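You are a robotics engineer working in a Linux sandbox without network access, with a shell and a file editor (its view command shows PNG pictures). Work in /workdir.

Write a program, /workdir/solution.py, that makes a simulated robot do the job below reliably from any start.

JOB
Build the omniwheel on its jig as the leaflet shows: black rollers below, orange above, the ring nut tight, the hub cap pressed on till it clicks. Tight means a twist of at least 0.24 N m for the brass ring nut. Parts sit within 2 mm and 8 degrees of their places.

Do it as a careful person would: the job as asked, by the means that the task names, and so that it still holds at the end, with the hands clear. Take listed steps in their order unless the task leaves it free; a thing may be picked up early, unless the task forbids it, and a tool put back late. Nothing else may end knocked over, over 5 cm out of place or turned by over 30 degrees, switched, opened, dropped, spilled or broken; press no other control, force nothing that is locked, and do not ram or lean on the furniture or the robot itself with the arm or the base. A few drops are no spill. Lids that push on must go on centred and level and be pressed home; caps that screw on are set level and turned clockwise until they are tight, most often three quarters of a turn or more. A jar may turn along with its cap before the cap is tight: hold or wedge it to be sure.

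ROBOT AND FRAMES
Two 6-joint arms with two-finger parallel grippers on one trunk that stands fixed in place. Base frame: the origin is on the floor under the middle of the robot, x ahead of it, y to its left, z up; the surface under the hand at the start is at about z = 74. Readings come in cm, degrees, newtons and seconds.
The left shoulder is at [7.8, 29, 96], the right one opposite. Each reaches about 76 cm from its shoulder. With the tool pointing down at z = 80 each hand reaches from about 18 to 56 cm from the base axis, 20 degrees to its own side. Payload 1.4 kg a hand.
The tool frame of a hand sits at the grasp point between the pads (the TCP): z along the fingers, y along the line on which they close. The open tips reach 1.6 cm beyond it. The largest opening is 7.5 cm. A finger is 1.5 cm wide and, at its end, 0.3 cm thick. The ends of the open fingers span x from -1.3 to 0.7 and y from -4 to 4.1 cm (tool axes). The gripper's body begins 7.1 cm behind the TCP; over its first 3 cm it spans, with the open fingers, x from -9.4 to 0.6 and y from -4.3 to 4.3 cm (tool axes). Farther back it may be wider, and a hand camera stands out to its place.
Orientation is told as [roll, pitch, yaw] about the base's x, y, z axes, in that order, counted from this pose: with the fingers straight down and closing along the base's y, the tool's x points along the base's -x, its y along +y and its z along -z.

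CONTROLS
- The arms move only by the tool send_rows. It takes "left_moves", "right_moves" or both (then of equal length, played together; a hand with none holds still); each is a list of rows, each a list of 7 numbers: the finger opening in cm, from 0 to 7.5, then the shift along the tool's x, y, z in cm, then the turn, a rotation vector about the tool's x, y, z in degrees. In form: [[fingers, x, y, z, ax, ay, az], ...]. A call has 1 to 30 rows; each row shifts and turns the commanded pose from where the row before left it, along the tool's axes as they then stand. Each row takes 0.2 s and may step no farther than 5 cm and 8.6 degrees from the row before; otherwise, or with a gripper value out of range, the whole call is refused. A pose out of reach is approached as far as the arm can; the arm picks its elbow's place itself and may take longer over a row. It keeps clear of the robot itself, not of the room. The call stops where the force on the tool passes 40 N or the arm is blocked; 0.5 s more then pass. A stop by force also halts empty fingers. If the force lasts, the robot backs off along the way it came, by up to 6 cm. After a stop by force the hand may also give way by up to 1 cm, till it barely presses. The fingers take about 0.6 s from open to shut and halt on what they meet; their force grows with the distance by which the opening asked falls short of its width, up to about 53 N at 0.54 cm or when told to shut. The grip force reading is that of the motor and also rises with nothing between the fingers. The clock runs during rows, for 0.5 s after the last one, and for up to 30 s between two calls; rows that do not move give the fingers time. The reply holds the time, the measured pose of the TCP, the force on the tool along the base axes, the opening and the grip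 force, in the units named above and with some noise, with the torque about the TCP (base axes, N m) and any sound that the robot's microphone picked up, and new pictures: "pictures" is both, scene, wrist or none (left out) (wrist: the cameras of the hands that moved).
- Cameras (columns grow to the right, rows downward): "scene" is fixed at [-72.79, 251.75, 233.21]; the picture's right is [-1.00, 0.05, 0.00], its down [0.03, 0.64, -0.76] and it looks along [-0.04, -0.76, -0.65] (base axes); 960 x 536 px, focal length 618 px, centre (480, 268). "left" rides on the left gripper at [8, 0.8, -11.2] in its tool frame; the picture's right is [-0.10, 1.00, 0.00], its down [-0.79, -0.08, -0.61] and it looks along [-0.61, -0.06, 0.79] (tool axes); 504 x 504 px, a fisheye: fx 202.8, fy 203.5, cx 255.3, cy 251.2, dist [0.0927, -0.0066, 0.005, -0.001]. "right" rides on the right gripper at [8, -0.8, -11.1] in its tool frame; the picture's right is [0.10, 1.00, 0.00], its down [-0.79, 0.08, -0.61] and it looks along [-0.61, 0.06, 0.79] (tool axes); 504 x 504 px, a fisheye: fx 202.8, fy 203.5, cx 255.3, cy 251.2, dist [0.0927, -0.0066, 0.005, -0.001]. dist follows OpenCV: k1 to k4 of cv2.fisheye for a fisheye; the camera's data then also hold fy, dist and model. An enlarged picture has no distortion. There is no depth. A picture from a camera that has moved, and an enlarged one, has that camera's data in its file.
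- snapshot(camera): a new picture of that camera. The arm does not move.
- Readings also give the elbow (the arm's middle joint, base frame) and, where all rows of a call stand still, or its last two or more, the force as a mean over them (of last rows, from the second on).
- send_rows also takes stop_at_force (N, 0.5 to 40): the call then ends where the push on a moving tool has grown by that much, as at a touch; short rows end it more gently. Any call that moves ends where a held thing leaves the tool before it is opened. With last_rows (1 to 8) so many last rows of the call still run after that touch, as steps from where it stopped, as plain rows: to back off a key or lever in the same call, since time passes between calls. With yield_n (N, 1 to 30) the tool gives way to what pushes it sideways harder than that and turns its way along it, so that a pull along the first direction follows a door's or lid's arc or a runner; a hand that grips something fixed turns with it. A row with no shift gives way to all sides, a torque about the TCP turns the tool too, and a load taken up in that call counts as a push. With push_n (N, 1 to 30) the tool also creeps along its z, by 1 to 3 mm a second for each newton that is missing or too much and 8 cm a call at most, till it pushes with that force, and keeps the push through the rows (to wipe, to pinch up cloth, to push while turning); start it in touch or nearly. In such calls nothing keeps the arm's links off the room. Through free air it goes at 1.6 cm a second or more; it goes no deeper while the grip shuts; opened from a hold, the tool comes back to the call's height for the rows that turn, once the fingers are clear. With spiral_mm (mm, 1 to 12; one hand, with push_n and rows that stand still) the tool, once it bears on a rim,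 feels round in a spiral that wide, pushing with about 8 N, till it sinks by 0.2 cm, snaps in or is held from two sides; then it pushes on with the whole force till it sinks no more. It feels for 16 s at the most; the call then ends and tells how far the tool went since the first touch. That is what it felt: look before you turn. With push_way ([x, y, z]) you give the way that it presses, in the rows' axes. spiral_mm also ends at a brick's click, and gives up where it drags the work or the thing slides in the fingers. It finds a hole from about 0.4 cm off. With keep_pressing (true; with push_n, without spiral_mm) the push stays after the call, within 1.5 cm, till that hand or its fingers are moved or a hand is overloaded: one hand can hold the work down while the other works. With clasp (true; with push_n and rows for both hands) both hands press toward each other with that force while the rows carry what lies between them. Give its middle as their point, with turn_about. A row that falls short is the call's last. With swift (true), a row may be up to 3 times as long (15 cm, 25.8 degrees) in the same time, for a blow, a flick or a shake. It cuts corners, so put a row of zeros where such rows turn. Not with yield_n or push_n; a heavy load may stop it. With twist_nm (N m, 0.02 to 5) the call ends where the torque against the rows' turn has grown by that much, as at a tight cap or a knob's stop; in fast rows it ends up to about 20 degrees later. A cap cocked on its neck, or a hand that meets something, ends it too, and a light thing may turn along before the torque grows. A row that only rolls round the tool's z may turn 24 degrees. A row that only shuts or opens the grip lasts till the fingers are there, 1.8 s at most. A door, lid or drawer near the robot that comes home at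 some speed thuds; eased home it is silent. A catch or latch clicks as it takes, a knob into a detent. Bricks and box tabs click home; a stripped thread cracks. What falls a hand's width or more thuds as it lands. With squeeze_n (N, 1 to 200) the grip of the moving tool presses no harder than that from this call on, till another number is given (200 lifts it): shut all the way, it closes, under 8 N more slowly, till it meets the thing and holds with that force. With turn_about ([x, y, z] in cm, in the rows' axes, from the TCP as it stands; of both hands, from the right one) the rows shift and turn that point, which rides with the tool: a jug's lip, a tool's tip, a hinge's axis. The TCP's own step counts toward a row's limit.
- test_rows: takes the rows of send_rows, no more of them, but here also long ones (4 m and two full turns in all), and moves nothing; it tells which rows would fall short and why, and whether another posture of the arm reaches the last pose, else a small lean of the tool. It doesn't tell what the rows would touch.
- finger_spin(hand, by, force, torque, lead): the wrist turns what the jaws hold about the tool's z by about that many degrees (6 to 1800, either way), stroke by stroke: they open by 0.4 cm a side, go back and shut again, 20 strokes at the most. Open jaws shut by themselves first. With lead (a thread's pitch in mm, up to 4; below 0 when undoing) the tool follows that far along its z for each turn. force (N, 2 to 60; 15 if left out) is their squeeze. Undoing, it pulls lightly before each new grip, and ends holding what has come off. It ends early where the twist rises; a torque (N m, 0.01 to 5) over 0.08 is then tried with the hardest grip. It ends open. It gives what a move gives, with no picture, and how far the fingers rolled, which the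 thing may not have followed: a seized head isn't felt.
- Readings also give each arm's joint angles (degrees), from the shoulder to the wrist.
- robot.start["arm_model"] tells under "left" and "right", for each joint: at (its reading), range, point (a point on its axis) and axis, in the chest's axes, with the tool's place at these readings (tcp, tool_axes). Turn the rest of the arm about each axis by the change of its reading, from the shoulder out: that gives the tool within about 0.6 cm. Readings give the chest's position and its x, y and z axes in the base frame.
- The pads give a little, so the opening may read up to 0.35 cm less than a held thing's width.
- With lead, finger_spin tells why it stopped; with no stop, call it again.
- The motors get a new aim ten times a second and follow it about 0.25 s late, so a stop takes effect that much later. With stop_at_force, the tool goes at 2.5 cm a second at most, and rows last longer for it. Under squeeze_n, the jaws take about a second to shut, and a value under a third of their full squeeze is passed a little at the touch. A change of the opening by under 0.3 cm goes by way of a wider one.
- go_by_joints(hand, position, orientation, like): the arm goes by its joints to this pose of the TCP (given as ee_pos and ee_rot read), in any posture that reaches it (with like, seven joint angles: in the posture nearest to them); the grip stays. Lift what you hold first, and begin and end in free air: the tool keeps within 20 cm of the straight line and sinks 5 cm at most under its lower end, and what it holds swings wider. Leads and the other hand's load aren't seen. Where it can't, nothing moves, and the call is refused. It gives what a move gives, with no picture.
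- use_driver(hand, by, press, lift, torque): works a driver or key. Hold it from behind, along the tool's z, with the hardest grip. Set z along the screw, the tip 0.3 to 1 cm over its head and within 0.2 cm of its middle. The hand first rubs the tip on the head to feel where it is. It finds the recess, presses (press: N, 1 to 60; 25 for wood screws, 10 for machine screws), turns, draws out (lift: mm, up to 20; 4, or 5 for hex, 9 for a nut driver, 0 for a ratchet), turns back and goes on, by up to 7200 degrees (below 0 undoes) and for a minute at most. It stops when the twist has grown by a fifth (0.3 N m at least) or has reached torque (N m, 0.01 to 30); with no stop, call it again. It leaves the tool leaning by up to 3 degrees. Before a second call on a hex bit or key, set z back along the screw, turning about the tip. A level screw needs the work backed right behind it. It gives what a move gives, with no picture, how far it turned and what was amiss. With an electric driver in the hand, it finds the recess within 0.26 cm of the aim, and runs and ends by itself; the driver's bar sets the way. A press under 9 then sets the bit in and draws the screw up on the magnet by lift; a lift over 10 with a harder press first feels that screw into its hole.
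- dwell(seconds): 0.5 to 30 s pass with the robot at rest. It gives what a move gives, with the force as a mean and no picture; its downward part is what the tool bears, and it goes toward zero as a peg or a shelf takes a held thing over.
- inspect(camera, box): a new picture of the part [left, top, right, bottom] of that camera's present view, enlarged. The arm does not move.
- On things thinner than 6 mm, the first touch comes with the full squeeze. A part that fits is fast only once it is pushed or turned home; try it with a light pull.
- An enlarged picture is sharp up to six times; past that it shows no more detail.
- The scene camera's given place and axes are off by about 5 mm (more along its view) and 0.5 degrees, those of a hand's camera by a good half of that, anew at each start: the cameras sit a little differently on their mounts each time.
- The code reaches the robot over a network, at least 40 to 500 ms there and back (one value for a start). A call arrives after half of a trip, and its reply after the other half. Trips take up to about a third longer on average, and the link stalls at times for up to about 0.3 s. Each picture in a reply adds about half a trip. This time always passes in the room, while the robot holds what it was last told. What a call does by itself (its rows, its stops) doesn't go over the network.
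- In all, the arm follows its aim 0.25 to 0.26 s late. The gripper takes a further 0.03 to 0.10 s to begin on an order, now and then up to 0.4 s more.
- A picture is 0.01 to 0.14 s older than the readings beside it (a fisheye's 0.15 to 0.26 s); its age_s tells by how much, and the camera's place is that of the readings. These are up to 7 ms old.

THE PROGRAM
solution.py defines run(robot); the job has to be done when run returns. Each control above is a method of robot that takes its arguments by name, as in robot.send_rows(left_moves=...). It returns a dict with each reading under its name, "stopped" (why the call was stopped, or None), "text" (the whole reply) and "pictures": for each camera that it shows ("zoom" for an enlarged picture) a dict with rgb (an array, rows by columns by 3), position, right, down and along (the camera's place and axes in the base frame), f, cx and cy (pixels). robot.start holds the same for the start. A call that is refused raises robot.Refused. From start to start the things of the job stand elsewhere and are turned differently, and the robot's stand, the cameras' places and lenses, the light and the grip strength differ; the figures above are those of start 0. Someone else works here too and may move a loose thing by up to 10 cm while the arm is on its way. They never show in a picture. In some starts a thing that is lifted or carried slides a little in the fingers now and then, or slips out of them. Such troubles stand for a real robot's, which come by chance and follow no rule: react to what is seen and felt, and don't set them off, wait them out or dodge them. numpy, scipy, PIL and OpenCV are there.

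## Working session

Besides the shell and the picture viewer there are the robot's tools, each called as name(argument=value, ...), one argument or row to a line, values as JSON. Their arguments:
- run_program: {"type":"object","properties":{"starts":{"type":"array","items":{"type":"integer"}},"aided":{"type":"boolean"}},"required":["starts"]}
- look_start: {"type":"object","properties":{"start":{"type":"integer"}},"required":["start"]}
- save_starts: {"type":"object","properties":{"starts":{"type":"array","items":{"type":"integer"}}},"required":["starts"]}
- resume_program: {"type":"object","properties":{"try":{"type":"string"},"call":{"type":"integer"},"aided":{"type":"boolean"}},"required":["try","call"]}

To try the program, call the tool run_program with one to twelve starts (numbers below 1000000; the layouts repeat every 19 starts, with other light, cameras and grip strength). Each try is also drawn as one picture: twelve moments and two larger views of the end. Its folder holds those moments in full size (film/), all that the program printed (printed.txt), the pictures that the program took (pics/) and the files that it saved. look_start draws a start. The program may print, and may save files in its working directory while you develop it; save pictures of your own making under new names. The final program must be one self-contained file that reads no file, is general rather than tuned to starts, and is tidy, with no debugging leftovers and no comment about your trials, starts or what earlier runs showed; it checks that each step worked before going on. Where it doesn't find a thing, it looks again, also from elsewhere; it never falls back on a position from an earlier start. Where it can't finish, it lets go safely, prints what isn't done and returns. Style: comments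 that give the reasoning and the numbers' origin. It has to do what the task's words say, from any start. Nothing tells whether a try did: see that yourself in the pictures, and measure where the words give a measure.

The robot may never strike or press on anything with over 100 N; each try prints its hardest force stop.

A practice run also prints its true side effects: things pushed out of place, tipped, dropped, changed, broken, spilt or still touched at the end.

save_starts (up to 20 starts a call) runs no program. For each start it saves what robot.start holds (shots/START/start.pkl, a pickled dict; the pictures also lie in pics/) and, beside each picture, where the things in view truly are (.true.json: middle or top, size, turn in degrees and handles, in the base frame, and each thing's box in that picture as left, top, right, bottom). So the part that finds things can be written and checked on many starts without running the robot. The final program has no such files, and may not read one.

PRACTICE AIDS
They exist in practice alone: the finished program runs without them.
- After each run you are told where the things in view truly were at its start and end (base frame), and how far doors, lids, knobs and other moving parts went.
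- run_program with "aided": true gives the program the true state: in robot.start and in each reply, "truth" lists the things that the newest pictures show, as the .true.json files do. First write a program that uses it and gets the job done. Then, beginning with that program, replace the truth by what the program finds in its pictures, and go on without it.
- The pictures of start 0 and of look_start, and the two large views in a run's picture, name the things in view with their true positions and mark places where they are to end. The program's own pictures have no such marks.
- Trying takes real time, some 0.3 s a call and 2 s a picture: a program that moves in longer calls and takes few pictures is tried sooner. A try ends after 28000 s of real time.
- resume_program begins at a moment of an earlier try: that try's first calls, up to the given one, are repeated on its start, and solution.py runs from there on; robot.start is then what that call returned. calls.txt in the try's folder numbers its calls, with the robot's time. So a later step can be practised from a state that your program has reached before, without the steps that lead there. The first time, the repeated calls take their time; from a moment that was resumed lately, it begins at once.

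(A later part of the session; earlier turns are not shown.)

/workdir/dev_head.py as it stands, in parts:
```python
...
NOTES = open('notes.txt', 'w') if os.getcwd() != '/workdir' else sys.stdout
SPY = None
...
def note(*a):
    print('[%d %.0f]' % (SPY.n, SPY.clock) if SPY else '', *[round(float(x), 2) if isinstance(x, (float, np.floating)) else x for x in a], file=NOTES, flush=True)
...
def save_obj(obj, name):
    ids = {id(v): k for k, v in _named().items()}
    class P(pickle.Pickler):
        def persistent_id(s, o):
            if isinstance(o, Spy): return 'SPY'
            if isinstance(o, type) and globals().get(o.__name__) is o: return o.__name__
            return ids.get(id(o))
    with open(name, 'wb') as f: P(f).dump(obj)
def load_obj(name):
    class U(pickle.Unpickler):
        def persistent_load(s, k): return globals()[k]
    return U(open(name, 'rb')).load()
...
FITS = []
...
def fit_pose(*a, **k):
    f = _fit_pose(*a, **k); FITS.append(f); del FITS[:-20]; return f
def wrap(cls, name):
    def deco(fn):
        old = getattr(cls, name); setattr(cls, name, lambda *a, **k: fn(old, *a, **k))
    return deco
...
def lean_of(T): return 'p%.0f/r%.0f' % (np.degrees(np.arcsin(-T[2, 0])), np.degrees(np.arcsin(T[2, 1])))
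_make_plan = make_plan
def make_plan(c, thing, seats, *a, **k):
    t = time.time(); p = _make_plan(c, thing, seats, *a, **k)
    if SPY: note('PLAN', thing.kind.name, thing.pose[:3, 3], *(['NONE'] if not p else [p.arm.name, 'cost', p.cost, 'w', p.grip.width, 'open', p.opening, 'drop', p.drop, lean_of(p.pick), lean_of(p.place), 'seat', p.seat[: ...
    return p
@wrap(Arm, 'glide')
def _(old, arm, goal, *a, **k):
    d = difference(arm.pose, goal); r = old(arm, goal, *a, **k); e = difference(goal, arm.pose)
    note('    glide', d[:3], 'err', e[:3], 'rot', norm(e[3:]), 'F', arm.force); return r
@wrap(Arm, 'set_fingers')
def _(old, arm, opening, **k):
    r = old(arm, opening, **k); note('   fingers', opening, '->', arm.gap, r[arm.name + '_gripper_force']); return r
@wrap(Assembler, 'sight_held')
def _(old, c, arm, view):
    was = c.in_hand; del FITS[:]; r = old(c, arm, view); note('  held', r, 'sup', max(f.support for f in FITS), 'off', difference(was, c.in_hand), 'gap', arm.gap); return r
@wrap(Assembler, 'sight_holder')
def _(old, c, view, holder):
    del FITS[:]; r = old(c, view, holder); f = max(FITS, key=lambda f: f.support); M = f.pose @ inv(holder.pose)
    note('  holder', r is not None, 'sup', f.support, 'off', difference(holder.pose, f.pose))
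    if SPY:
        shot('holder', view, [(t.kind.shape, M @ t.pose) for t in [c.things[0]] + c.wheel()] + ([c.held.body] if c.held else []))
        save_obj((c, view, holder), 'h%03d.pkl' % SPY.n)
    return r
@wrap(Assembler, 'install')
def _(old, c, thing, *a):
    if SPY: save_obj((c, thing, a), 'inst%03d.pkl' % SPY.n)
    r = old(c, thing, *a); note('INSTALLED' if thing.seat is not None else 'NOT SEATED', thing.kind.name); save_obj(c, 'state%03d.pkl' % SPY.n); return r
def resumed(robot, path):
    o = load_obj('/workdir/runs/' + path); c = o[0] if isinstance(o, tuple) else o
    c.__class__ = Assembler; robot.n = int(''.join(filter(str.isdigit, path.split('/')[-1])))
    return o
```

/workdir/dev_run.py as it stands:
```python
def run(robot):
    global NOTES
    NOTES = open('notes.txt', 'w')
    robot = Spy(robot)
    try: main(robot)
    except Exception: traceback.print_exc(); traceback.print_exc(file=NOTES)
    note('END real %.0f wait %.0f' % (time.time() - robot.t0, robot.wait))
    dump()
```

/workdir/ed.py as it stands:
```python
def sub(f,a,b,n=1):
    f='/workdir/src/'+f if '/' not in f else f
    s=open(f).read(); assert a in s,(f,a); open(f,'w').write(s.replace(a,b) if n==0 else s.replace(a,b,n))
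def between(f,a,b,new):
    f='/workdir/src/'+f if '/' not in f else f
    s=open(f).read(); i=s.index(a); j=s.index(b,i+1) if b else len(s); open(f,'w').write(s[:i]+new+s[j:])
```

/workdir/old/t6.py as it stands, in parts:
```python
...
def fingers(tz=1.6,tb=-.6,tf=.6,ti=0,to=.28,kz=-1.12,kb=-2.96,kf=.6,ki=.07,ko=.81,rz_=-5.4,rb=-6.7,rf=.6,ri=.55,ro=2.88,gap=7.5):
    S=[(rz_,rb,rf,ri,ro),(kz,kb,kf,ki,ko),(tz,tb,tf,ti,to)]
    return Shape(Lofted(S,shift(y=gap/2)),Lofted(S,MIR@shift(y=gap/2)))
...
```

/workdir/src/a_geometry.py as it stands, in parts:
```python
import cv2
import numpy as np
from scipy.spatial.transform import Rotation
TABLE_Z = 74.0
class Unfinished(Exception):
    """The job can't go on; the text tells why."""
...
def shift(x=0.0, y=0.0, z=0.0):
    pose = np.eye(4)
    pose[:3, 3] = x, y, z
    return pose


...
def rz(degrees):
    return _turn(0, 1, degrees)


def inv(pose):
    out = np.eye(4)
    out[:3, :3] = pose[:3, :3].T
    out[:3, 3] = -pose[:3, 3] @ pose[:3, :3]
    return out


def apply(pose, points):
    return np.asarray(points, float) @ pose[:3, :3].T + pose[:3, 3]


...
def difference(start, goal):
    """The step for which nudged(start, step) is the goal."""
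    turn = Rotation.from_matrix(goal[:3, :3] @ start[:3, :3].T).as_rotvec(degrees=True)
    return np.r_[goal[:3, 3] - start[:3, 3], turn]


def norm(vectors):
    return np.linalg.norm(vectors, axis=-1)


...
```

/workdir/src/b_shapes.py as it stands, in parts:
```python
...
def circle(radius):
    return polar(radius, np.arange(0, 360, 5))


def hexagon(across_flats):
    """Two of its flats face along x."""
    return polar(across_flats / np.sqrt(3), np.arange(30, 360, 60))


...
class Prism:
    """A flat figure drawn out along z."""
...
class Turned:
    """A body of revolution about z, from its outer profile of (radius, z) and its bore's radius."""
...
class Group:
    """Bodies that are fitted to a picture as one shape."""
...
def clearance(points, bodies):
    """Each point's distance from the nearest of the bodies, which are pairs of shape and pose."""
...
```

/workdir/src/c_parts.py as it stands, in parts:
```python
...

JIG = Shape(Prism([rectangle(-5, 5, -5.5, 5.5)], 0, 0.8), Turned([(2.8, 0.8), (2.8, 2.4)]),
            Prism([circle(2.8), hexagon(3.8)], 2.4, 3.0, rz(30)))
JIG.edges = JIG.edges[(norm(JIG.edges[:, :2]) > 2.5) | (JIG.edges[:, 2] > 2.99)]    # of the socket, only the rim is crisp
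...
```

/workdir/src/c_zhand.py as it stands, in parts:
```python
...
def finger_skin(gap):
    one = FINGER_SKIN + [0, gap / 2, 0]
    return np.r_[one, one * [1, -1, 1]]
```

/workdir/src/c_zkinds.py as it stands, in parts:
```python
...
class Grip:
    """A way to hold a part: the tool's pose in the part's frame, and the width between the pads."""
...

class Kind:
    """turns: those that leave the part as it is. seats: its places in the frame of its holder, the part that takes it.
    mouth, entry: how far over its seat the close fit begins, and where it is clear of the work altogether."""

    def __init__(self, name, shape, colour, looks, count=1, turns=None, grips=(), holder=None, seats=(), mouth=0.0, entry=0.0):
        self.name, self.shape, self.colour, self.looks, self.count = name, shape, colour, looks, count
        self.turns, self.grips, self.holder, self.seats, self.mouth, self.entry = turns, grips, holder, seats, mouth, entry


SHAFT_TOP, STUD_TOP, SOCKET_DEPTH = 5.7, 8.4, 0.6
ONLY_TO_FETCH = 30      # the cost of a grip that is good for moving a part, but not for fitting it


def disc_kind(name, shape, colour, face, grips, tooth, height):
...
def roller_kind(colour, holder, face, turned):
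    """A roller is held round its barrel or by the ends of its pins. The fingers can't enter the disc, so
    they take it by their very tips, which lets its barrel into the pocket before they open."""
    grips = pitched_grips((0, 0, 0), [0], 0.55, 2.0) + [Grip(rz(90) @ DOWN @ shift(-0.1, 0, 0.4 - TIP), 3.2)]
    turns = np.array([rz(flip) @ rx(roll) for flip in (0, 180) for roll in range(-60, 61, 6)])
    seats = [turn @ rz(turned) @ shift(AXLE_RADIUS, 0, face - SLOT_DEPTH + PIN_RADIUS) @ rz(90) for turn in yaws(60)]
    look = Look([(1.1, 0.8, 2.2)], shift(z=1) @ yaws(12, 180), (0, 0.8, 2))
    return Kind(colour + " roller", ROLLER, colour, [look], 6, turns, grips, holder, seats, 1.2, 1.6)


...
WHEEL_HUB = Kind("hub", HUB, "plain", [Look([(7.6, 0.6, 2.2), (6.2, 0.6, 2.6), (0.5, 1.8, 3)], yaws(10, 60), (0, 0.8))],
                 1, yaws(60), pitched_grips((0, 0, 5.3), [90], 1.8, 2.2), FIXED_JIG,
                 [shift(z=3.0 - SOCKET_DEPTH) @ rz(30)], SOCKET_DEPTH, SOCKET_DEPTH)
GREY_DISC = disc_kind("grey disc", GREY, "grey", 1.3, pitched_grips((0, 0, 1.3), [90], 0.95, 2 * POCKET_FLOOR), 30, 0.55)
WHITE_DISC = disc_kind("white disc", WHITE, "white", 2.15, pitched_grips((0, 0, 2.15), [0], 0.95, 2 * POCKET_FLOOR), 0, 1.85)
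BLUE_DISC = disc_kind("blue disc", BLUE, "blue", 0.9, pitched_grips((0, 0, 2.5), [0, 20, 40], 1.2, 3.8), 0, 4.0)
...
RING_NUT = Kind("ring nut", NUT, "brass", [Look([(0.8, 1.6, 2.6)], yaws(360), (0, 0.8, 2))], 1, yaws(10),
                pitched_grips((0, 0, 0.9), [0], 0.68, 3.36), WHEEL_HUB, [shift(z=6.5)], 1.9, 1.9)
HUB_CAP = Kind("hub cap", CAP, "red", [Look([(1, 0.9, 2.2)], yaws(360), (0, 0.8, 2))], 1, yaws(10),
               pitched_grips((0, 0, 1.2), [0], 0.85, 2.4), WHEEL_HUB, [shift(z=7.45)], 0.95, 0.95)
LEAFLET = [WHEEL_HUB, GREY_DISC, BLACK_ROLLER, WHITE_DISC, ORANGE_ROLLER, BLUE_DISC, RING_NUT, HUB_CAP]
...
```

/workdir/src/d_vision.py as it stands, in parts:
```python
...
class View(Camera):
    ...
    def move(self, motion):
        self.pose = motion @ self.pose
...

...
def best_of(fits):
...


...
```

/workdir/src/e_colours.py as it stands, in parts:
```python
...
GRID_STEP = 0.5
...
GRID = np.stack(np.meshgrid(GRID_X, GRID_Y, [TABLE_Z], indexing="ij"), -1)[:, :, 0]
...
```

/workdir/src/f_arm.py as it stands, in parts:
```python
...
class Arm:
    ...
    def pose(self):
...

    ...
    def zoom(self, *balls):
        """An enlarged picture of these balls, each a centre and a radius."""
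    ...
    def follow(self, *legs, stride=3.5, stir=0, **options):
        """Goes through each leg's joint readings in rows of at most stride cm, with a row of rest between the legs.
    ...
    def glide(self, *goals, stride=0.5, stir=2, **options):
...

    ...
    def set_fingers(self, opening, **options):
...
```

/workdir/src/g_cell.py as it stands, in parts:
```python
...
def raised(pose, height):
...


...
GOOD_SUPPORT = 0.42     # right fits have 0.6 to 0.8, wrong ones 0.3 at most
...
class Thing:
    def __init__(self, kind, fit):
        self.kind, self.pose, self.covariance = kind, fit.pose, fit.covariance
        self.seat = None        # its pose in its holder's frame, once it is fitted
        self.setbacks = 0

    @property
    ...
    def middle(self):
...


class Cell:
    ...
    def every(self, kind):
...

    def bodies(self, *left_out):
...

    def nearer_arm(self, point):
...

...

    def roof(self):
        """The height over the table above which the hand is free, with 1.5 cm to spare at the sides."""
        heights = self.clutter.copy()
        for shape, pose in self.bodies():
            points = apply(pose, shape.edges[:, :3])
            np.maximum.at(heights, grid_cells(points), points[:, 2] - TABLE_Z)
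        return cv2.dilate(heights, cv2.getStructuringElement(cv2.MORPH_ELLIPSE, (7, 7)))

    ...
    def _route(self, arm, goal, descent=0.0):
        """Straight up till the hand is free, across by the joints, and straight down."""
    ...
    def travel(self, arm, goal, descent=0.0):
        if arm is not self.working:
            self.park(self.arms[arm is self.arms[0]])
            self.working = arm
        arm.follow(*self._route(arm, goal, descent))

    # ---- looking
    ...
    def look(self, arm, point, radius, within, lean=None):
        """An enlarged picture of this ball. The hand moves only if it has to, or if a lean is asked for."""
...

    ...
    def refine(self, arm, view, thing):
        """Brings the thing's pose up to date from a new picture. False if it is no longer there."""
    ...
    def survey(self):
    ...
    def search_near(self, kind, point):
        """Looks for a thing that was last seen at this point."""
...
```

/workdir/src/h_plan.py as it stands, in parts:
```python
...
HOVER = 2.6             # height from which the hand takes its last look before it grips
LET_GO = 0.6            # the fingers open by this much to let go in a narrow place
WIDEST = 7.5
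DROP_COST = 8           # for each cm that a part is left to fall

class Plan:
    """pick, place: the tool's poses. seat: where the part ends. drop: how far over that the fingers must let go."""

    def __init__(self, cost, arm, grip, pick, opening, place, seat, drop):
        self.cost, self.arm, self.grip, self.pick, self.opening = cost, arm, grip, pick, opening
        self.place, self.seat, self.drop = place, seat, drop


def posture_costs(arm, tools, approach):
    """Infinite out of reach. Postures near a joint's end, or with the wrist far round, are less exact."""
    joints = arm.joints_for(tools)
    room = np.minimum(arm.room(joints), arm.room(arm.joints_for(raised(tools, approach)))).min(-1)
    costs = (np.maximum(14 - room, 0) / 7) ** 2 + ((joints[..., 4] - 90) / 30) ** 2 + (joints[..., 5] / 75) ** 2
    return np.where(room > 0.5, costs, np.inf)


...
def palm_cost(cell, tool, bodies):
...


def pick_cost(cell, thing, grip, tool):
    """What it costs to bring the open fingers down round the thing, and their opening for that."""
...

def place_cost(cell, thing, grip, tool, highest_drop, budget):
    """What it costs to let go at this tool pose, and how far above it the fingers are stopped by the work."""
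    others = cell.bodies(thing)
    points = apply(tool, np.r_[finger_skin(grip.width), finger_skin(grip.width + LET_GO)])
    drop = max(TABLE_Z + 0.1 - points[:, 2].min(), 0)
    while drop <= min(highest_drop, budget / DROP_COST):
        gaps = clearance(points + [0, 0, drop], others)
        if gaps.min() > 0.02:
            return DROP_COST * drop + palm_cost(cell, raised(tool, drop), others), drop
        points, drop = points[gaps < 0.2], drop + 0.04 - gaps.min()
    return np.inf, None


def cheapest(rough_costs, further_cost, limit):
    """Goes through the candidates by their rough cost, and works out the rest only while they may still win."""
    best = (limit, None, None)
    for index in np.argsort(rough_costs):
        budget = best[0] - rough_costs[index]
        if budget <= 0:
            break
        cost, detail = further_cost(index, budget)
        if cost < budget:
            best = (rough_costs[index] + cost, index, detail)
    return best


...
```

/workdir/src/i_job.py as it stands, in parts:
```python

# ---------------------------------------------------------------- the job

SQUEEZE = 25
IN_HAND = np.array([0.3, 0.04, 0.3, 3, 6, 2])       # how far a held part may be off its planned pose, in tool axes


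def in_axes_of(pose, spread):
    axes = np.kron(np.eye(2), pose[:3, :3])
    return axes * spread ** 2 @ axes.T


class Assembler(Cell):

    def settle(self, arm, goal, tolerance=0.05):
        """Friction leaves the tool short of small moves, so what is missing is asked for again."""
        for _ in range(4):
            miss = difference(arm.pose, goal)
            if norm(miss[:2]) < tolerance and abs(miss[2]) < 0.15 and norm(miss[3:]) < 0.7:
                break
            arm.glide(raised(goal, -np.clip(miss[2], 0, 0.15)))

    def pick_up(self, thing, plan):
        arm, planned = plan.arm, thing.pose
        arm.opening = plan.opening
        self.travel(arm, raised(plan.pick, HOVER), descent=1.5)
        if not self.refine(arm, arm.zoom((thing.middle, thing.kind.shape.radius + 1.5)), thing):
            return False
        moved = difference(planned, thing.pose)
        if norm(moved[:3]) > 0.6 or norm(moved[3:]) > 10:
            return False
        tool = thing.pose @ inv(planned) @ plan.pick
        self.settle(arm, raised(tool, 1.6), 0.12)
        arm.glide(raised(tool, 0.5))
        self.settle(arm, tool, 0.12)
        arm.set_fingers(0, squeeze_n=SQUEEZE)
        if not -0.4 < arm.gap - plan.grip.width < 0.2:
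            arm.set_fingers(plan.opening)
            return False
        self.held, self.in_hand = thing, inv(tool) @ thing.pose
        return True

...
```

```bash
cd /workdir && python - <<'EOF'
from ed import *
sub('c_parts.py','''Turned([(2.8, 0.8), (2.8, 2.4)]),
            Prism([circle(2.8), hexagon(3.8)], 2.4, 3.0, rz(30)))''','''Turned([(2.8, 0.8), (2.8, 2.6)]),
            Prism([circle(2.8), hexagon(3.8)], 2.6, 3.0, rz(30)))''')
sub('c_zkinds.py','5.7, 8.4, 0.6','5.7, 8.4, 0.4')
sub('c_zkinds.py','30, 0.55)','30, 0.6)'); sub('c_zkinds.py','0, 1.85)','0, 1.9)'); sub('c_zkinds.py','0, 4.0)','0, 4.1)')
sub('c_zkinds.py','[shift(z=6.5)], 1.9, 1.9','[shift(z=6.6)], 1.8, 1.8'); sub('c_zkinds.py','[shift(z=7.45)], 0.95, 0.95','[shift(z=7.5)], 0.9, 0.9')
between('c_zkinds.py','class Kind','SHAFT_TOP,','''class Kind:
    """turns: those that leave the part as it is. seats: its places in the frame of its holder, the part that takes it.
    mouth, entry: how far over its seat the close fit begins, and where it is clear of the work altogether.
    drops: the least and the greatest height over its seat at which it is let go."""

    def __init__(self, name, shape, colour, looks, count=1, turns=None, grips=(), holder=None, seats=(),
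                 mouth=0.0, entry=0.0, drops=(0.0, 0.2)):
        self.name, self.shape, self.colour, self.looks, self.count = name, shape, colour, looks, count
        self.turns, self.grips, self.holder, self.seats = turns, grips, holder, seats
        self.mouth, self.entry, self.drops = mouth, entry, drops


''')
sub('c_zkinds.py','holder, seats, 1.2, 1.6)','holder, seats, 1.25, 1.25, (0.22, 1.0))')
between('h_plan.py','class Plan','def posture_costs','''# tool: its pose. drop: how far over that pose the fingers must let go. seat: the number of the chosen seat.
Pick = namedtuple("Pick", "arm grip tool opening")
Place = namedtuple("Place", "tool drop seat")
# Where a part may go: its poses there and their costs, the height from which it is lowered, and the range of drops.
Target = namedtuple("Target", "seats costs approach drops")


''')
sub('a_geometry.py','import cv2\n','from collections import namedtuple\n\nimport cv2\n')
between('h_plan.py','def place_cost','def cheapest','''def place_cost(cell, thing, grip, tool, drops, budget):
    """What it costs to let go at this tool pose, and how far above it the fingers have to stay to clear the work."""
    others = cell.bodies(thing)
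    points = apply(tool, np.r_[finger_skin(grip.width), finger_skin(grip.width + LET_GO)])
    drop = max(TABLE_Z - points[:, 2].min(), drops[0])
    while drop <= min(drops[1], budget / DROP_COST):
        gaps = clearance(points + [0, 0, drop], others)
        if gaps.min() > 0.08:
            return DROP_COST * drop + palm_cost(cell, raised(tool, drop), others), drop
        points, drop = points[gaps < 0.25], drop + 0.1 - gaps.min()
    return np.inf, None


''')
between('h_plan.py','def make_plan',None,'''def best_place(cell, arm, thing, grip, target, limit):
    tools = np.asarray(target.seats)[:, None] @ thing.kind.turns @ grip.tool
    rough = (posture_costs(arm, tools, target.approach) + np.reshape(target.costs, (-1, 1))).ravel()
    tools = tools.reshape(-1, 4, 4)
    cost, index, drop = cheapest(rough, lambda index, budget: place_cost(cell, thing, grip, tools[index], target.drops, budget), limit)
    return cost, None if index is None else Place(tools[index], drop, index // len(thing.kind.turns))


def make_plan(cell, thing, target, limit):
    """The cheapest pick and place, under the limit, that bring the thing to the target in one grip; or None."""
    best = None
    for arm in sorted(cell.arms, key=lambda arm: norm(thing.middle - arm.base)):
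        for number, grip in enumerate(thing.kind.grips):
            tools = thing.pose @ thing.kind.turns @ grip.tool
            rough = posture_costs(arm, tools, HOVER) + grip.cost + 2 * thing.failed_grips.count(number) + (arm is not cell.working)
            picking, index, opening = cheapest(rough, lambda index, _: pick_cost(cell, thing, grip, tools[index]), limit)
            if index is not None:
                placing, place = best_place(cell, arm, thing, grip, target, limit - picking)
                if place:
                    best, limit = (Pick(arm, grip, tools[index], opening), place), picking + placing
    return best
''')
sub('g_cell.py','''        self.seat = None        # its pose in its holder's frame, once it is fitted
        self.setbacks = 0
''','''        self.seat = None        # the number of its seat, once it is fitted
        self.setbacks, self.failed_grips, self.laid_ready = 0, [], False
''')
sub('g_cell.py','''    def roof(self):''','''    def roof(self, *left_out):''')
sub('g_cell.py','''        for shape, pose in self.bodies():
            points''','''        for shape, pose in self.bodies(*left_out):
            points''')
sub('g_cell.py','''        arm.follow(*self._route(arm, goal, descent))
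''','''        arm.follow(*self._route(arm, goal, descent), stride=2.2 if self.held else 4)
''')
open('src/i_job.py','w').write('''

# ---------------------------------------------------------------- the job

SQUEEZE = 20
IN_HAND = np.array([0.3, 0.04, 0.3, 3, 6, 2])       # how far a held part may be off its planned pose, in tool axes
ON_THE_WORK = np.array([0.3, 0.3, 0.3, 5, 5, 5])
WORK_AT_REST = np.array([0.3, 0.3, 0.2, 1, 1, 3])
READY_SPOT = np.array([36, 0, TABLE_Z])             # both hands can stand upright here and turn every way


class Slipped(Exception):
    """The part is no longer between the fingers."""


def in_axes_of(pose, spread):
    axes = np.kron(np.eye(2), pose[:3, :3])
    return axes * spread ** 2 @ axes.T


def most_like(poses, pose):
    """That one of the poses which is turned most nearly like this one."""
    return poses[np.argmax((poses[:, :3, :3] * pose[:3, :3]).sum((1, 2)))]


class Assembler(Cell):

    def wheel(self):
        return [thing for thing in self.things if thing.seat is not None]

    def holder_of(self, kind):
        return self.every(kind.holder)[0]

    # ---- taking and setting down

    def lose(self, thing, near):
        self.things.remove(thing)
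        self.search_near(thing.kind, near)

    def pick_up(self, thing, pick):
        arm, planned = pick.arm, thing.pose
        arm.opening = pick.opening
        self.travel(arm, raised(pick.tool, HOVER), descent=1)
        if not self.refine(arm, arm.zoom((thing.middle, thing.kind.shape.radius + 1.5)), thing):
            return False
        moved = difference(planned, thing.pose)
        if norm(moved[:3]) > 0.6 or norm(moved[3:]) > 10:
            return False
        tool = thing.pose @ inv(planned) @ pick.tool
        arm.settle(raised(tool, 1.7), 0.12)
        arm.glide(tool)
        arm.set_fingers(0, squeeze_n=SQUEEZE)
        if not -0.4 < arm.gap - pick.grip.width < 0.2:
            arm.set_fingers(pick.opening)
            return False
        self.held, self.in_hand, self.width = thing, inv(tool) @ thing.pose, pick.grip.width
        return True

    def check_held(self, arm):
        if arm.gap < self.width - 0.7:
            raise Slipped()

    def let_go(self, arm):
        arm.set_fingers(min(self.width + LET_GO, WIDEST))
        self.held.pose, self.held.covariance = arm.pose @ self.in_hand, np.diag(ON_THE_WORK ** 2)
        self.held = None

    def free_spots(self, thing):
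        """A few places with room all round, near the spot that suits both hands best."""
        level = thing.kind.looks[0].poses[0]
        size = norm(thing.kind.shape.edges[:, :2]).max()
        room = GRID_STEP * cv2.distanceTransform(np.uint8(self.roof(thing) < 0.1), cv2.DIST_L2, 5) + 1.5 - size
        costs = 0.25 * norm(GRID - READY_SPOT) + 1.5 * np.maximum(4 - room, 0)
        costs[(room < 1.2) | (GRID[..., 0] < 27 + size) | (norm(GRID - self.things[0].pose[:3, 3]) < 10 + size)] = 99
        seats, seat_costs = [], []
        for _ in range(6):
            spot = GRID.reshape(-1, 3)[costs.argmin()]
            seats += [shift(*spot) @ rz(yaw) @ level for yaw in (-40, 0, 40)]
            seat_costs += [costs.min()] * 3
            costs[norm(GRID - spot) < 8] = 99
        return Target(seats, seat_costs, HOVER, (0.0, 0.3))

    def set_down(self, arm, place):
        thing = self.held
        self.travel(arm, raised(place.tool, place.drop + 1.2), descent=1)
        self.check_held(arm)
        arm.glide(raised(place.tool, place.drop - 0.15))
        self.let_go(arm)
        thing.pose, thing.laid_ready = place.tool @ self.in_hand, True

    def move_aside(self, thing):
        plan = make_plan(self, thing, self.free_spots(thing), 2 * ONLY_TO_FETCH)
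        if plan and self.pick_up(thing, plan[0]):
            self.set_down(self.working, plan[1])
        return plan is not None

    # ---- fitting

    def free_seats(self, kind):
        taken = [thing.seat for thing in self.every(kind)]
        costs = [np.inf if number in taken else 0 for number in range(kind.count)]
        return Target(self.holder_of(kind).pose @ kind.seats, costs, kind.entry + 1, kind.drops)

    def sight_held(self, arm, view):
        shape, tool = self.held.kind.shape, arm.pose
        fit = best_of(fit_pose(view, shape, tool @ self.in_hand, in_axes_of(tool, IN_HAND), self.bodies(), reach) for reach in (0.2, 0.5))
        if fit.support > GOOD_SUPPORT:
            self.in_hand = inv(tool) @ fit.pose
        self.held.pose = tool @ self.in_hand
        return fit.support > GOOD_SUPPORT

    def sight_holder(self, view, holder):
        """Where the picture shows the holder. A disc is fitted alone, since it has play on the hub."""
        parts = [holder] if holder.kind.holder is WHEEL_HUB else [self.things[0], *self.wheel()]
        group = Group([(part.kind.shape, inv(holder.pose) @ part.pose) for part in parts])
        others = [thing.body for thing in self.things if thing not in parts]
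        fit = best_of(fit_pose(view, group, holder.pose, WORK_AT_REST, others, reach) for reach in (0.2, 0.45))
        return fit.pose if fit.support > 0.35 else None

    def line_up(self, arm, seat):
        """The tool's pose that has the held part in this seat, and the drop, from a picture of both."""
        held, kind, holder = self.held, self.held.kind, self.holder_of(self.held.kind)
        held.pose = arm.pose @ self.in_hand
        view = arm.zoom((held.middle, min(kind.shape.radius, 5) + 0.6), (holder.middle, 5.3))
        seen = self.sight_holder(view, holder) if self.sight_held(arm, view) else None
        if seen is None:
            return None, None
        tool = most_like(holder.pose @ kind.seats[seat] @ kind.turns @ inv(self.in_hand), arm.pose)
        _, drop = place_cost(self, held, Grip(inv(self.in_hand), self.width), tool, (kind.drops[0], kind.drops[1] + 0.1), np.inf)
        return seen @ inv(holder.pose) @ tool, drop

    def lower(self, arm, goal, heights):
        """Down by stages. The arm is soft, so a part that is caught only holds it back, with about 1 N for each mm."""
        for height in heights:
            stage = raised(goal, height)
            arm.glide(stage, stride=0.3, stir=1)
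            self.check_held(arm)
            if arm.pose[2, 3] > stage[2, 3] + 0.45:
                return False
        return True

    def install(self, arm, thing, place):
        kind = thing.kind
        self.travel(arm, raised(place.tool, kind.entry + 1), descent=1)
        for _ in range(3):
            self.check_held(arm)
            goal, drop = self.line_up(arm, place.seat)
            if drop is None:
                break
            if kind.entry > kind.mouth:
                arm.settle(raised(goal, kind.entry + 0.4), 0.1)
            arm.settle(raised(goal, kind.mouth + 0.3))
            if self.lower(arm, goal, np.r_[np.arange(kind.mouth - 0.7, drop + 0.4, -1.2), drop - 0.1]):
                self.before_release(arm, place.seat)
                self.let_go(arm)
                return self.inspect(arm, thing, place.seat)
            arm.glide(raised(goal, kind.entry + 1))
        raise Unfinished("line-up")

    def before_release(self, arm, seat):
        pass

    def inspect(self, arm, thing, seat):
        """Looks from two sides whether the part is in this seat. If not, it is a loose part again, wherever it lies."""
        kind, holder = thing.kind, self.holder_of(thing.kind)
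        thing.pose = proper = holder.pose @ kind.seats[seat]
        views = []
        for lean in (-20, 20):
            view = self.look(arm, np.r_[holder.pose[:2, 3], thing.middle[2]], 7, 25, lean)
            seen = self.sight_holder(view, holder)
            if seen is not None:
                view.move(holder.pose @ inv(seen))
                views.append(view)
        if not views:
            raise Unfinished("the wheel no longer stands in its jig")
        starts = [proper @ shift(0, aside, up) for aside, up in ((0, 0), (-0.4, 0.5), (0.4, 0.5), (0, kind.mouth))]
        fit = best_of(fit_pose(views, kind.shape, start, ON_THE_WORK, self.bodies(thing), 0.25) for start in starts)
        thing.pose, thing.covariance = fit.pose, fit.covariance
        off = difference(most_like(proper @ kind.turns, fit.pose), fit.pose)
        if fit.support > GOOD_SUPPORT and norm(off[:3]) < 0.22 and norm(off[3:]) < 7:
            thing.seat = seat

    def fit_one(self, kind):
        loose = [thing for thing in self.every(kind) if thing.seat is None]
        if not loose:
            return self.survey()
        thing = min(loose, key=lambda thing: (thing.setbacks, not thing.laid_ready, norm(thing.middle - self.working.base)))
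        strays = [other for other in self.things if other.kind.grips and other.seat is None and other is not thing
                  and norm((other.middle - self.things[0].middle)[:2]) < 7.5 and kind is WHEEL_HUB]
        thing = strays[0] if strays else thing
        arm = self.nearer_arm(thing.middle)
        if not self.refine(arm, self.look(arm, thing.middle, thing.kind.shape.radius + 2, 24), thing):
            return self.lose(thing, thing.middle)
        plan = None if strays else make_plan(self, thing, self.free_seats(kind), 25 if thing.laid_ready else 13)
        try:
            if plan:
                if self.pick_up(thing, plan[0]):
                    self.install(self.working, thing, plan[1])
                else:
                    thing.failed_grips.append(kind.grips.index(plan[0].grip))
            elif not self.move_aside(thing):
                thing.setbacks += 1
                if thing.setbacks > 1:
                    raise Unfinished("no grip on the " + thing.kind.name)
        except Slipped:
            self.held = None
            self.working.opening = WIDEST
            self.lose(thing, np.r_[self.working.pose[:2, 3], TABLE_Z])

    def build(self, kinds=LEAFLET):
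        for kind in kinds:
            for _ in range(3 * kind.count + 6):
                if sum(thing.kind is kind for thing in self.wheel()) == kind.count:
                    break
                self.fit_one(kind)
            else:
                raise Unfinished("too many attempts")
''')
between('./dev_head.py','_make_plan = make_plan',"@wrap(Arm, 'set_fingers')",'''_make_plan = make_plan
def make_plan(c, thing, target, *a, **k):
    t = time.time(); r = _make_plan(c, thing, target, *a, **k); p, q = r or (None, None)
    if SPY:
        note('PLAN', thing.kind.name, thing.pose[:3, 3], *(['NONE'] if not p else [p.arm.name, 'w', p.grip.width, 'open', p.opening, 'drop', q.drop, lean_of(p.tool), lean_of(q.tool), 'seat', q.seat, target.seats[q.seat][:3, 3] - c.things[0].pose[:3, 3]]), '%.1fs' % (time.time() - t))
        save_obj((c, thing, target), 'plan%03d.pkl' % SPY.n)
    return r
@wrap(Arm, 'glide')
def _(old, arm, *goals, **k):
    goal = goals[-1]; d = difference(arm.pose, goal); r = old(arm, *goals, **k); e = difference(goal, arm.pose)
    note('    glide', d[:3], 'err', e[:3], 'rot', norm(e[3:]), 'F', arm.force, 'Tz', arm.torque[2]); return r
@wrap(Assembler, 'before_release')
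def _(old, c, arm, seat):
    keep = c.in_hand; goal, drop = c.line_up(arm, seat); c.in_hand = keep
    if goal is not None:
        S = c.holder_of(c.held.kind).pose @ c.held.kind.seats[seat]; d = difference(goal @ keep, arm.pose @ keep)
        note('  RELEASE at', d[:3] @ S[:3, :3], d[3:] @ S[:3, :3], 'drop', drop)
@wrap(Assembler, 'inspect')
def _(old, c, arm, thing, seat):
    r = old(c, arm, thing, seat); S = c.holder_of(thing.kind).pose @ thing.kind.seats[seat]
    note('  inspect', np.array([f.support for f in FITS[-4:]]), difference(np.eye(4), inv(S) @ thing.pose)); return r
@wrap(Assembler, 'fit_one')
def _(old, c, kind):
    save_obj(c, 'state%03d.pkl' % SPY.n); old(c, kind); save_obj(c, 'state%03d.pkl' % SPY.n)
''')
between('./dev_head.py',"@wrap(Assembler, 'install')","def resumed",'''@wrap(Assembler, 'install')
def _(old, c, arm, thing, *a):
    if SPY: save_obj((c, arm, thing, a), 'inst%03d.pkl' % SPY.n)
    r = old(c, arm, thing, *a); note('INSTALLED' if thing.seat is not None else 'NOT SEATED', thing.kind.name); return r
''')
sub('./dev_run.py',"traceback.print_exc(); traceback.print_exc(file=NOTES)","print(traceback.format_exc()[-250:]); traceback.print_exc(file=NOTES)")
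EOF
cat > x7.py <<'EOF'
def main(robot):
    c = Assembler(robot); c.survey(); c.build(LEAFLET[:6])
EOF
./mk.sh x7.py; python t1.py | tail -3
cat > t4.py <<'EOF'
from lib import *
c=load_obj('runs/017_start4/state074.pkl'); c.__class__=Assembler
for t in c.things: t.failed_grips=[]
for t in c.things[3:]:
    if t.kind.grips and (t.kind.count==1 or t.pose[2,3]>75.1):
        t0=time.time(); T=c.free_spots(t); r=make_plan(c,t,T,60); print(t.kind.name,t.pose[:3,3],r and (r[0].arm.name,r[0].grip.width,lean_of(r[0].tool),T.seats[r[1].seat][:3,3],r[1].drop),round(time.time()-t0,1))
EOF
python t4.py
```

```text
right 7 0.04 [50.59 -7.17 90.25] [ 0.09 -0.13  0.05  0.01  0.01 -0.14] [ 18.66  48.47  56.82  57.05  58.95 -16.59]
right 8 0.03 [ 70.59 -29.2   88.97] [ 0.04 -0.18  0.05  0.   -0.   -0.13] [ 0.88 63.05 38.04 33.21 90.75  0.64]
right 12 0.07 [ 29.66 -14.26  89.09] [-0.01  0.03  0.05  0.    0.01  0.14] [ 33.6    2.25 122.78  39.71  90.03   1.67]
hub [ 64.05 -19.97  74.07] ('right', 2.2, 'p35/r0', array([32.,  2., 74.]), 0.0) 0.1
ring nut [ 41.31 -37.87  73.99] ('right', 3.36, 'p0/r0', array([32.5,  2. , 74. ]), 0.0) 0.2
hub cap [ 58.07 -18.41  73.87] ('right', 2.4, 'p20/r0', array([33.5,  1.5, 74. ]), 0.0) 0.2
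orange roller [45.45 -4.12 75.46] ('left', 2.0, 'p0/r1', array([33.5,  1.5, 75. ]), 0.0) 0.6
white disc [63.62 13.66 74.17] ('left', 5.71, 'p28/r-0', array([ 32.5, -14. ,  74. ]), 0.0) 0.1
grey disc [70.74 30.77 74.1 ] ('left', 5.71, 'p42/r0', array([ 32.5, -14. ,  74. ]), 0.0) 0.0
```

run_program(
  starts=[4,1,7,8],
  aided=true,
)

```text
start 4: the program ran to its end; ended at 231 s after 146 calls; force stops 0; side effects: omni lower is still touched; picture: runs/022_start4/film.png
truly, at the start (base frame, cm): wheel hub middle [63.7, -18.9, 78.2], turned -167.0 degrees; grey lower disc middle [69.9, 31.8, 74.6], turned -137.0 degrees; white middle disc middle [62.9, 14.6, 75.1], turned -83.0 degrees; blue top disc middle [64.3, -4.7, 75.3], turned -98.0 degrees; black barrel roller middle [37.0, 24.1, 75.0], turned 28.0 degrees; black barrel roller middle [56.1, 4.2, 75.0], turned -118.0 degrees; black barrel roller middle [36.8, 7.9, 75.0], turned -77.0 degrees; black barrel roller middle [45.1, 20.0, 75.4], turned -83.0 degrees; black barrel roller middle [39.1, 14.3, 75.0], turned -56.0 degrees; black barrel roller middle [39.3, -1.9, 75.0], turned 83.0 degrees; orange barrel roller middle [33.0, -4.4, 75.0], turned -1.0 degrees; orange barrel roller middle [57.6, -26.7, 75.0], turned 15.0 degrees; orange barrel roller middle [32.0, -22.8, 75.0], turned 126.0 degrees; orange barrel roller middle [44.7, -3.3, 75.8], turned 61.0 degrees; orange barrel roller middle [53.2, -32.0, 75.0], turned -17.0 degrees; orange barrel roller middle [39.9, -8.8, 75.0], turned -31.0 degrees
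truly, at the end (base frame, cm): wheel hub middle [48.0, 0.0, 80.6], turned -89.0 degrees; grey lower disc middle [47.8, 0.1, 85.7], turned 151.0 degrees; white middle disc middle [62.9, 14.6, 75.1], turned -83.0 degrees; blue top disc middle [64.3, -4.7, 75.3], turned -98.0 degrees; black barrel roller middle [56.1, 4.2, 75.0], turned -118.0 degrees; black barrel roller middle [39.3, -1.9, 75.0], turned 83.0 degrees; orange barrel roller middle [33.0, -4.4, 75.0], turned -1.0 degrees; orange barrel roller middle [57.6, -26.7, 75.0], turned 15.0 degrees; orange barrel roller middle [32.0, -22.8, 75.0], turned 126.0 degrees; orange barrel roller middle [33.8, 1.6, 75.0], turned 41.0 degrees; orange barrel roller middle [53.2, -32.0, 75.0], turned -17.0 degrees; orange barrel roller middle [39.9, -8.8, 75.0], turned -31.0 degrees; brass ring nut middle [41.1, -36.9, 74.4], turned 140.0 degrees; red hub cap middle [57.6, -17.5, 74.6], turned 176.0 degrees; orange ball middle [49.0, 34.0, 76.5], turned -90.0 degrees; leaflet middle [87.2, 1.4, 87.3], turned -92.0 degrees
.py", line 1760, in _
    r = old(c, arm, thing, *a); note('INSTALLED' if thing.seat is not None else 'NOT SEATED', thing.kind.name); return r
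  File "solution.py", line 1567, in install
    raise Unfinished("line-up")
<run_path>.Unfinished: line-up

start 1: the program ran to its end; ended at 421 s after 255 calls; force stops 0; side effects: omni black is still touched; picture: runs/022_start1/film.png
truly, at the start (base frame, cm): wheel hub middle [68.7, -32.5, 78.2], turned 33.0 degrees; grey lower disc middle [60.9, 26.9, 74.6], turned -89.0 degrees; white middle disc middle [62.2, 0.1, 75.1], turned -145.0 degrees; blue top disc middle [61.8, -18.6, 75.3], turned -88.0 degrees; black barrel roller middle [47.5, -1.0, 75.8], turned -17.0 degrees; black barrel roller middle [37.8, 10.0, 75.0], turned -14.0 degrees; black barrel roller middle [25.8, 18.0, 75.0], turned -79.0 degrees; black barrel roller middle [31.4, 7.0, 75.0], turned 13.0 degrees; black barrel roller middle [36.3, 15.1, 75.0], turned 135.0 degrees; orange barrel roller middle [34.4, -40.8, 75.0], turned -42.0 degrees; orange barrel roller middle [58.1, -29.2, 75.0], turned -43.0 degrees; orange barrel roller middle [65.7, -44.2, 75.0], turned 81.0 degrees; orange barrel roller middle [33.0, -10.7, 75.0], turned -72.0 degrees; orange barrel roller middle [46.6, -13.9, 75.0], turned -176.0 degrees; orange barrel roller middle [70.4, -20.6, 75.0], turned -102.0 degrees; brass ring nut middle [55.2, -35.0, 74.4], turned 160.0 degrees
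truly, at the end (base frame, cm): wheel hub middle [48.0, -5.0, 80.6], turned 30.0 degrees; grey lower disc middle [48.0, -5.0, 77.7], turned -152.0 degrees; white middle disc middle [62.2, 0.1, 75.1], turned -145.0 degrees; blue top disc middle [61.3, -18.2, 75.3], turned -88.0 degrees; black barrel roller middle [44.6, -2.9, 78.2], turned -122.0 degrees; black barrel roller middle [65.2, 11.4, 75.0], turned 173.0 degrees; black barrel roller middle [44.5, -6.9, 78.2], turned -62.0 degrees; black barrel roller middle [48.2, -1.0, 78.2], turned -2.0 degrees; black barrel roller middle [51.3, -3.1, 79.5], turned 121.0 degrees; orange barrel roller middle [34.4, -40.8, 75.0], turned -42.0 degrees; orange barrel roller middle [58.1, -29.2, 75.0], turned -43.0 degrees; orange barrel roller middle [65.7, -44.2, 75.0], turned 81.0 degrees; orange barrel roller middle [33.0, -10.7, 75.0], turned -72.0 degrees; orange barrel roller middle [46.6, -13.9, 75.0], turned -176.0 degrees; orange barrel roller middle [70.4, -20.6, 75.0], turned -102.0 degrees; brass ring nut middle [55.2, -35.0, 74.4], turned 160.0 degrees
.py", line 1760, in _
    r = old(c, arm, thing, *a); note('INSTALLED' if thing.seat is not None else 'NOT SEATED', thing.kind.name); return r
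  File "solution.py", line 1567, in install
    raise Unfinished("line-up")
<run_path>.Unfinished: line-up

start 7: the program ran to its end; ended at 140 s after 104 calls; force stops 0; side effects: none; picture: runs/022_start7/film.png
truly, at the start (base frame, cm): wheel hub middle [38.5, 22.1, 78.2], turned 79.0 degrees; grey lower disc middle [74.8, 28.8, 74.6], turned 168.0 degrees; white middle disc middle [61.5, 16.5, 75.1], turned -90.0 degrees; blue top disc middle [65.9, -9.1, 75.3], turned 103.0 degrees; black barrel roller middle [55.9, 25.8, 75.0], turned 136.0 degrees; black barrel roller middle [63.0, 1.3, 75.0], turned -29.0 degrees; black barrel roller middle [36.7, 29.5, 75.0], turned 41.0 degrees; black barrel roller middle [61.5, 27.3, 75.0], turned 161.0 degrees; black barrel roller middle [63.8, 5.9, 75.0], turned 16.0 degrees; black barrel roller middle [41.1, -4.4, 75.0], turned 1.0 degrees; orange barrel roller middle [51.4, -34.7, 75.0], turned 163.0 degrees; orange barrel roller middle [33.7, -8.2, 75.0], turned 161.0 degrees; orange barrel roller middle [53.1, 12.0, 75.0], turned -26.0 degrees; orange barrel roller middle [43.7, 13.0, 75.0], turned -174.0 degrees; orange barrel roller middle [36.8, 9.8, 75.0], turned 136.0 degrees; orange barrel roller middle [56.9, -20.7, 75.0], turned 44.0 degrees
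truly, at the end (base frame, cm): wheel hub middle [48.0, 5.0, 80.6], turned 90.0 degrees; grey lower disc middle [74.8, 28.8, 74.6], turned 168.0 degrees; white middle disc middle [61.5, 16.5, 75.1], turned -90.0 degrees; blue top disc middle [65.9, -9.1, 75.3], turned 103.0 degrees; black barrel roller middle [55.9, 25.8, 75.0], turned 136.0 degrees; black barrel roller middle [63.0, 1.3, 75.0], turned -29.0 degrees; black barrel roller middle [61.5, 27.3, 75.0], turned 161.0 degrees; black barrel roller middle [63.8, 5.9, 75.0], turned 16.0 degrees; black barrel roller middle [41.1, -4.4, 75.0], turned 1.0 degrees; orange barrel roller middle [51.4, -34.7, 75.0], turned 163.0 degrees; orange barrel roller middle [33.7, -8.2, 75.0], turned 161.0 degrees; orange barrel roller middle [53.1, 12.0, 75.0], turned -26.0 degrees; orange barrel roller middle [56.9, -20.7, 75.0], turned 44.0 degrees; brass ring nut middle [59.9, -23.6, 74.4], turned -178.0 degrees; red hub cap middle [57.1, 1.3, 74.6], turned 149.0 degrees; orange ball middle [49.0, 39.0, 76.5], turned -90.0 degrees
 kind); save_obj(c, 'state%03d.pkl' % SPY.n)
                                          ~~~^^^^^^^^^
  File "solution.py", line 1613, in fit_one
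    raise Unfinished("no grip on the " + thing.kind.name)
<run_path>.Unfinished: no grip on the grey disc

start 8: the program ran to its end; ended at 393 s after 252 calls; force stops 0; side effects: omni black is still touched; picture: runs/022_start8/film.png
truly, at the start (base frame, cm): wheel hub middle [57.1, 8.7, 78.2], turned -46.0 degrees; grey lower disc middle [67.4, 36.3, 74.6], turned 2.0 degrees; white middle disc middle [67.5, 13.3, 75.1], turned -102.0 degrees; blue top disc middle [64.2, -2.4, 75.3], turned 145.0 degrees; black barrel roller middle [38.2, 17.9, 75.0], turned -59.0 degrees; black barrel roller middle [41.7, 37.7, 75.0], turned -11.0 degrees; black barrel roller middle [53.8, -4.6, 75.0], turned -29.0 degrees; black barrel roller middle [47.2, 9.6, 75.8], turned 82.0 degrees; black barrel roller middle [31.5, 28.8, 75.0], turned 53.0 degrees; black barrel roller middle [37.8, 3.6, 75.0], turned 95.0 degrees; orange barrel roller middle [43.5, -3.3, 75.0], turned -131.0 degrees; orange barrel roller middle [57.7, -36.9, 75.0], turned -95.0 degrees; orange barrel roller middle [35.3, -5.9, 75.0], turned 18.0 degrees; orange barrel roller middle [33.6, -18.3, 75.0], turned 158.0 degrees; orange barrel roller middle [30.3, 7.5, 75.0], turned 39.0 degrees; orange barrel roller middle [34.8, -24.1, 75.0], turned -83.0 degrees
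truly, at the end (base frame, cm): wheel hub middle [48.0, 5.0, 80.6], turned -92.0 degrees; grey lower disc middle [48.0, 5.0, 77.7], turned -95.0 degrees; white middle disc middle [67.5, 13.3, 75.1], turned -102.0 degrees; blue top disc middle [64.2, -2.4, 75.3], turned 145.0 degrees; black barrel roller middle [48.2, 8.9, 79.9], turned -4.0 degrees; black barrel roller middle [53.8, -4.6, 75.0], turned -29.0 degrees; black barrel roller middle [44.4, 3.2, 78.2], turned 115.0 degrees; black barrel roller middle [47.7, 1.0, 78.2], turned -5.0 degrees; black barrel roller middle [44.8, 7.3, 78.2], turned 55.0 degrees; orange barrel roller middle [43.5, -3.3, 75.0], turned -131.0 degrees; orange barrel roller middle [57.7, -36.9, 75.0], turned -95.0 degrees; orange barrel roller middle [35.3, -5.9, 75.0], turned 18.0 degrees; orange barrel roller middle [33.6, -18.3, 75.0], turned 158.0 degrees; orange barrel roller middle [34.8, -24.1, 75.0], turned -83.0 degrees; brass ring nut middle [44.7, -30.4, 74.4], turned -176.0 degrees; red hub cap middle [29.8, -8.8, 74.6], turned -72.0 degrees
.py", line 1760, in _
    r = old(c, arm, thing, *a); note('INSTALLED' if thing.seat is not None else 'NOT SEATED', thing.kind.name); return r
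  File "solution.py", line 1567, in install
    raise Unfinished("line-up")
<run_path>.Unfinished: line-up
```

```bash
cd /workdir; ls; ls src; wc -l src/*.py; ls runs | tail -8; cat mk.sh; cat x7.py
```

```text
dev_head.py
dev_run.py
dims.py
ed.py
lib.py
mk.sh
mont.py
my
old
pics
runs
shots
solution.py
src
start0
t1.py
t2.py
t3.py
t4.py
t5.py
t6.py
t7.py
t8.py
x6.py
x7.py
x8.py
a_geometry.py
b_shapes.py
c_parts.py
c_zhand.py
c_zkinds.py
d_vision.py
e_colours.py
f_arm.py
g_cell.py
h_plan.py
i_job.py
   83 src/a_geometry.py
  194 src/b_shapes.py
   42 src/c_parts.py
   31 src/c_zhand.py
   88 src/c_zkinds.py
  204 src/d_vision.py
  106 src/e_colours.py
  297 src/f_arm.py
  265 src/g_cell.py
   99 src/h_plan.py
  217 src/i_job.py
 1626 total
019_start4
020_start13
020_start4
021_start4
022_start1
022_start4
022_start7
022_start8
#!/bin/sh
cd /workdir && cat src/[a-y]_*.py dev_head.py dev_run.py "$@" > solution.py && python -c "import solution"
def main(robot):
    c = Assembler(robot); c.survey(); c.build(LEAFLET[:6])
```

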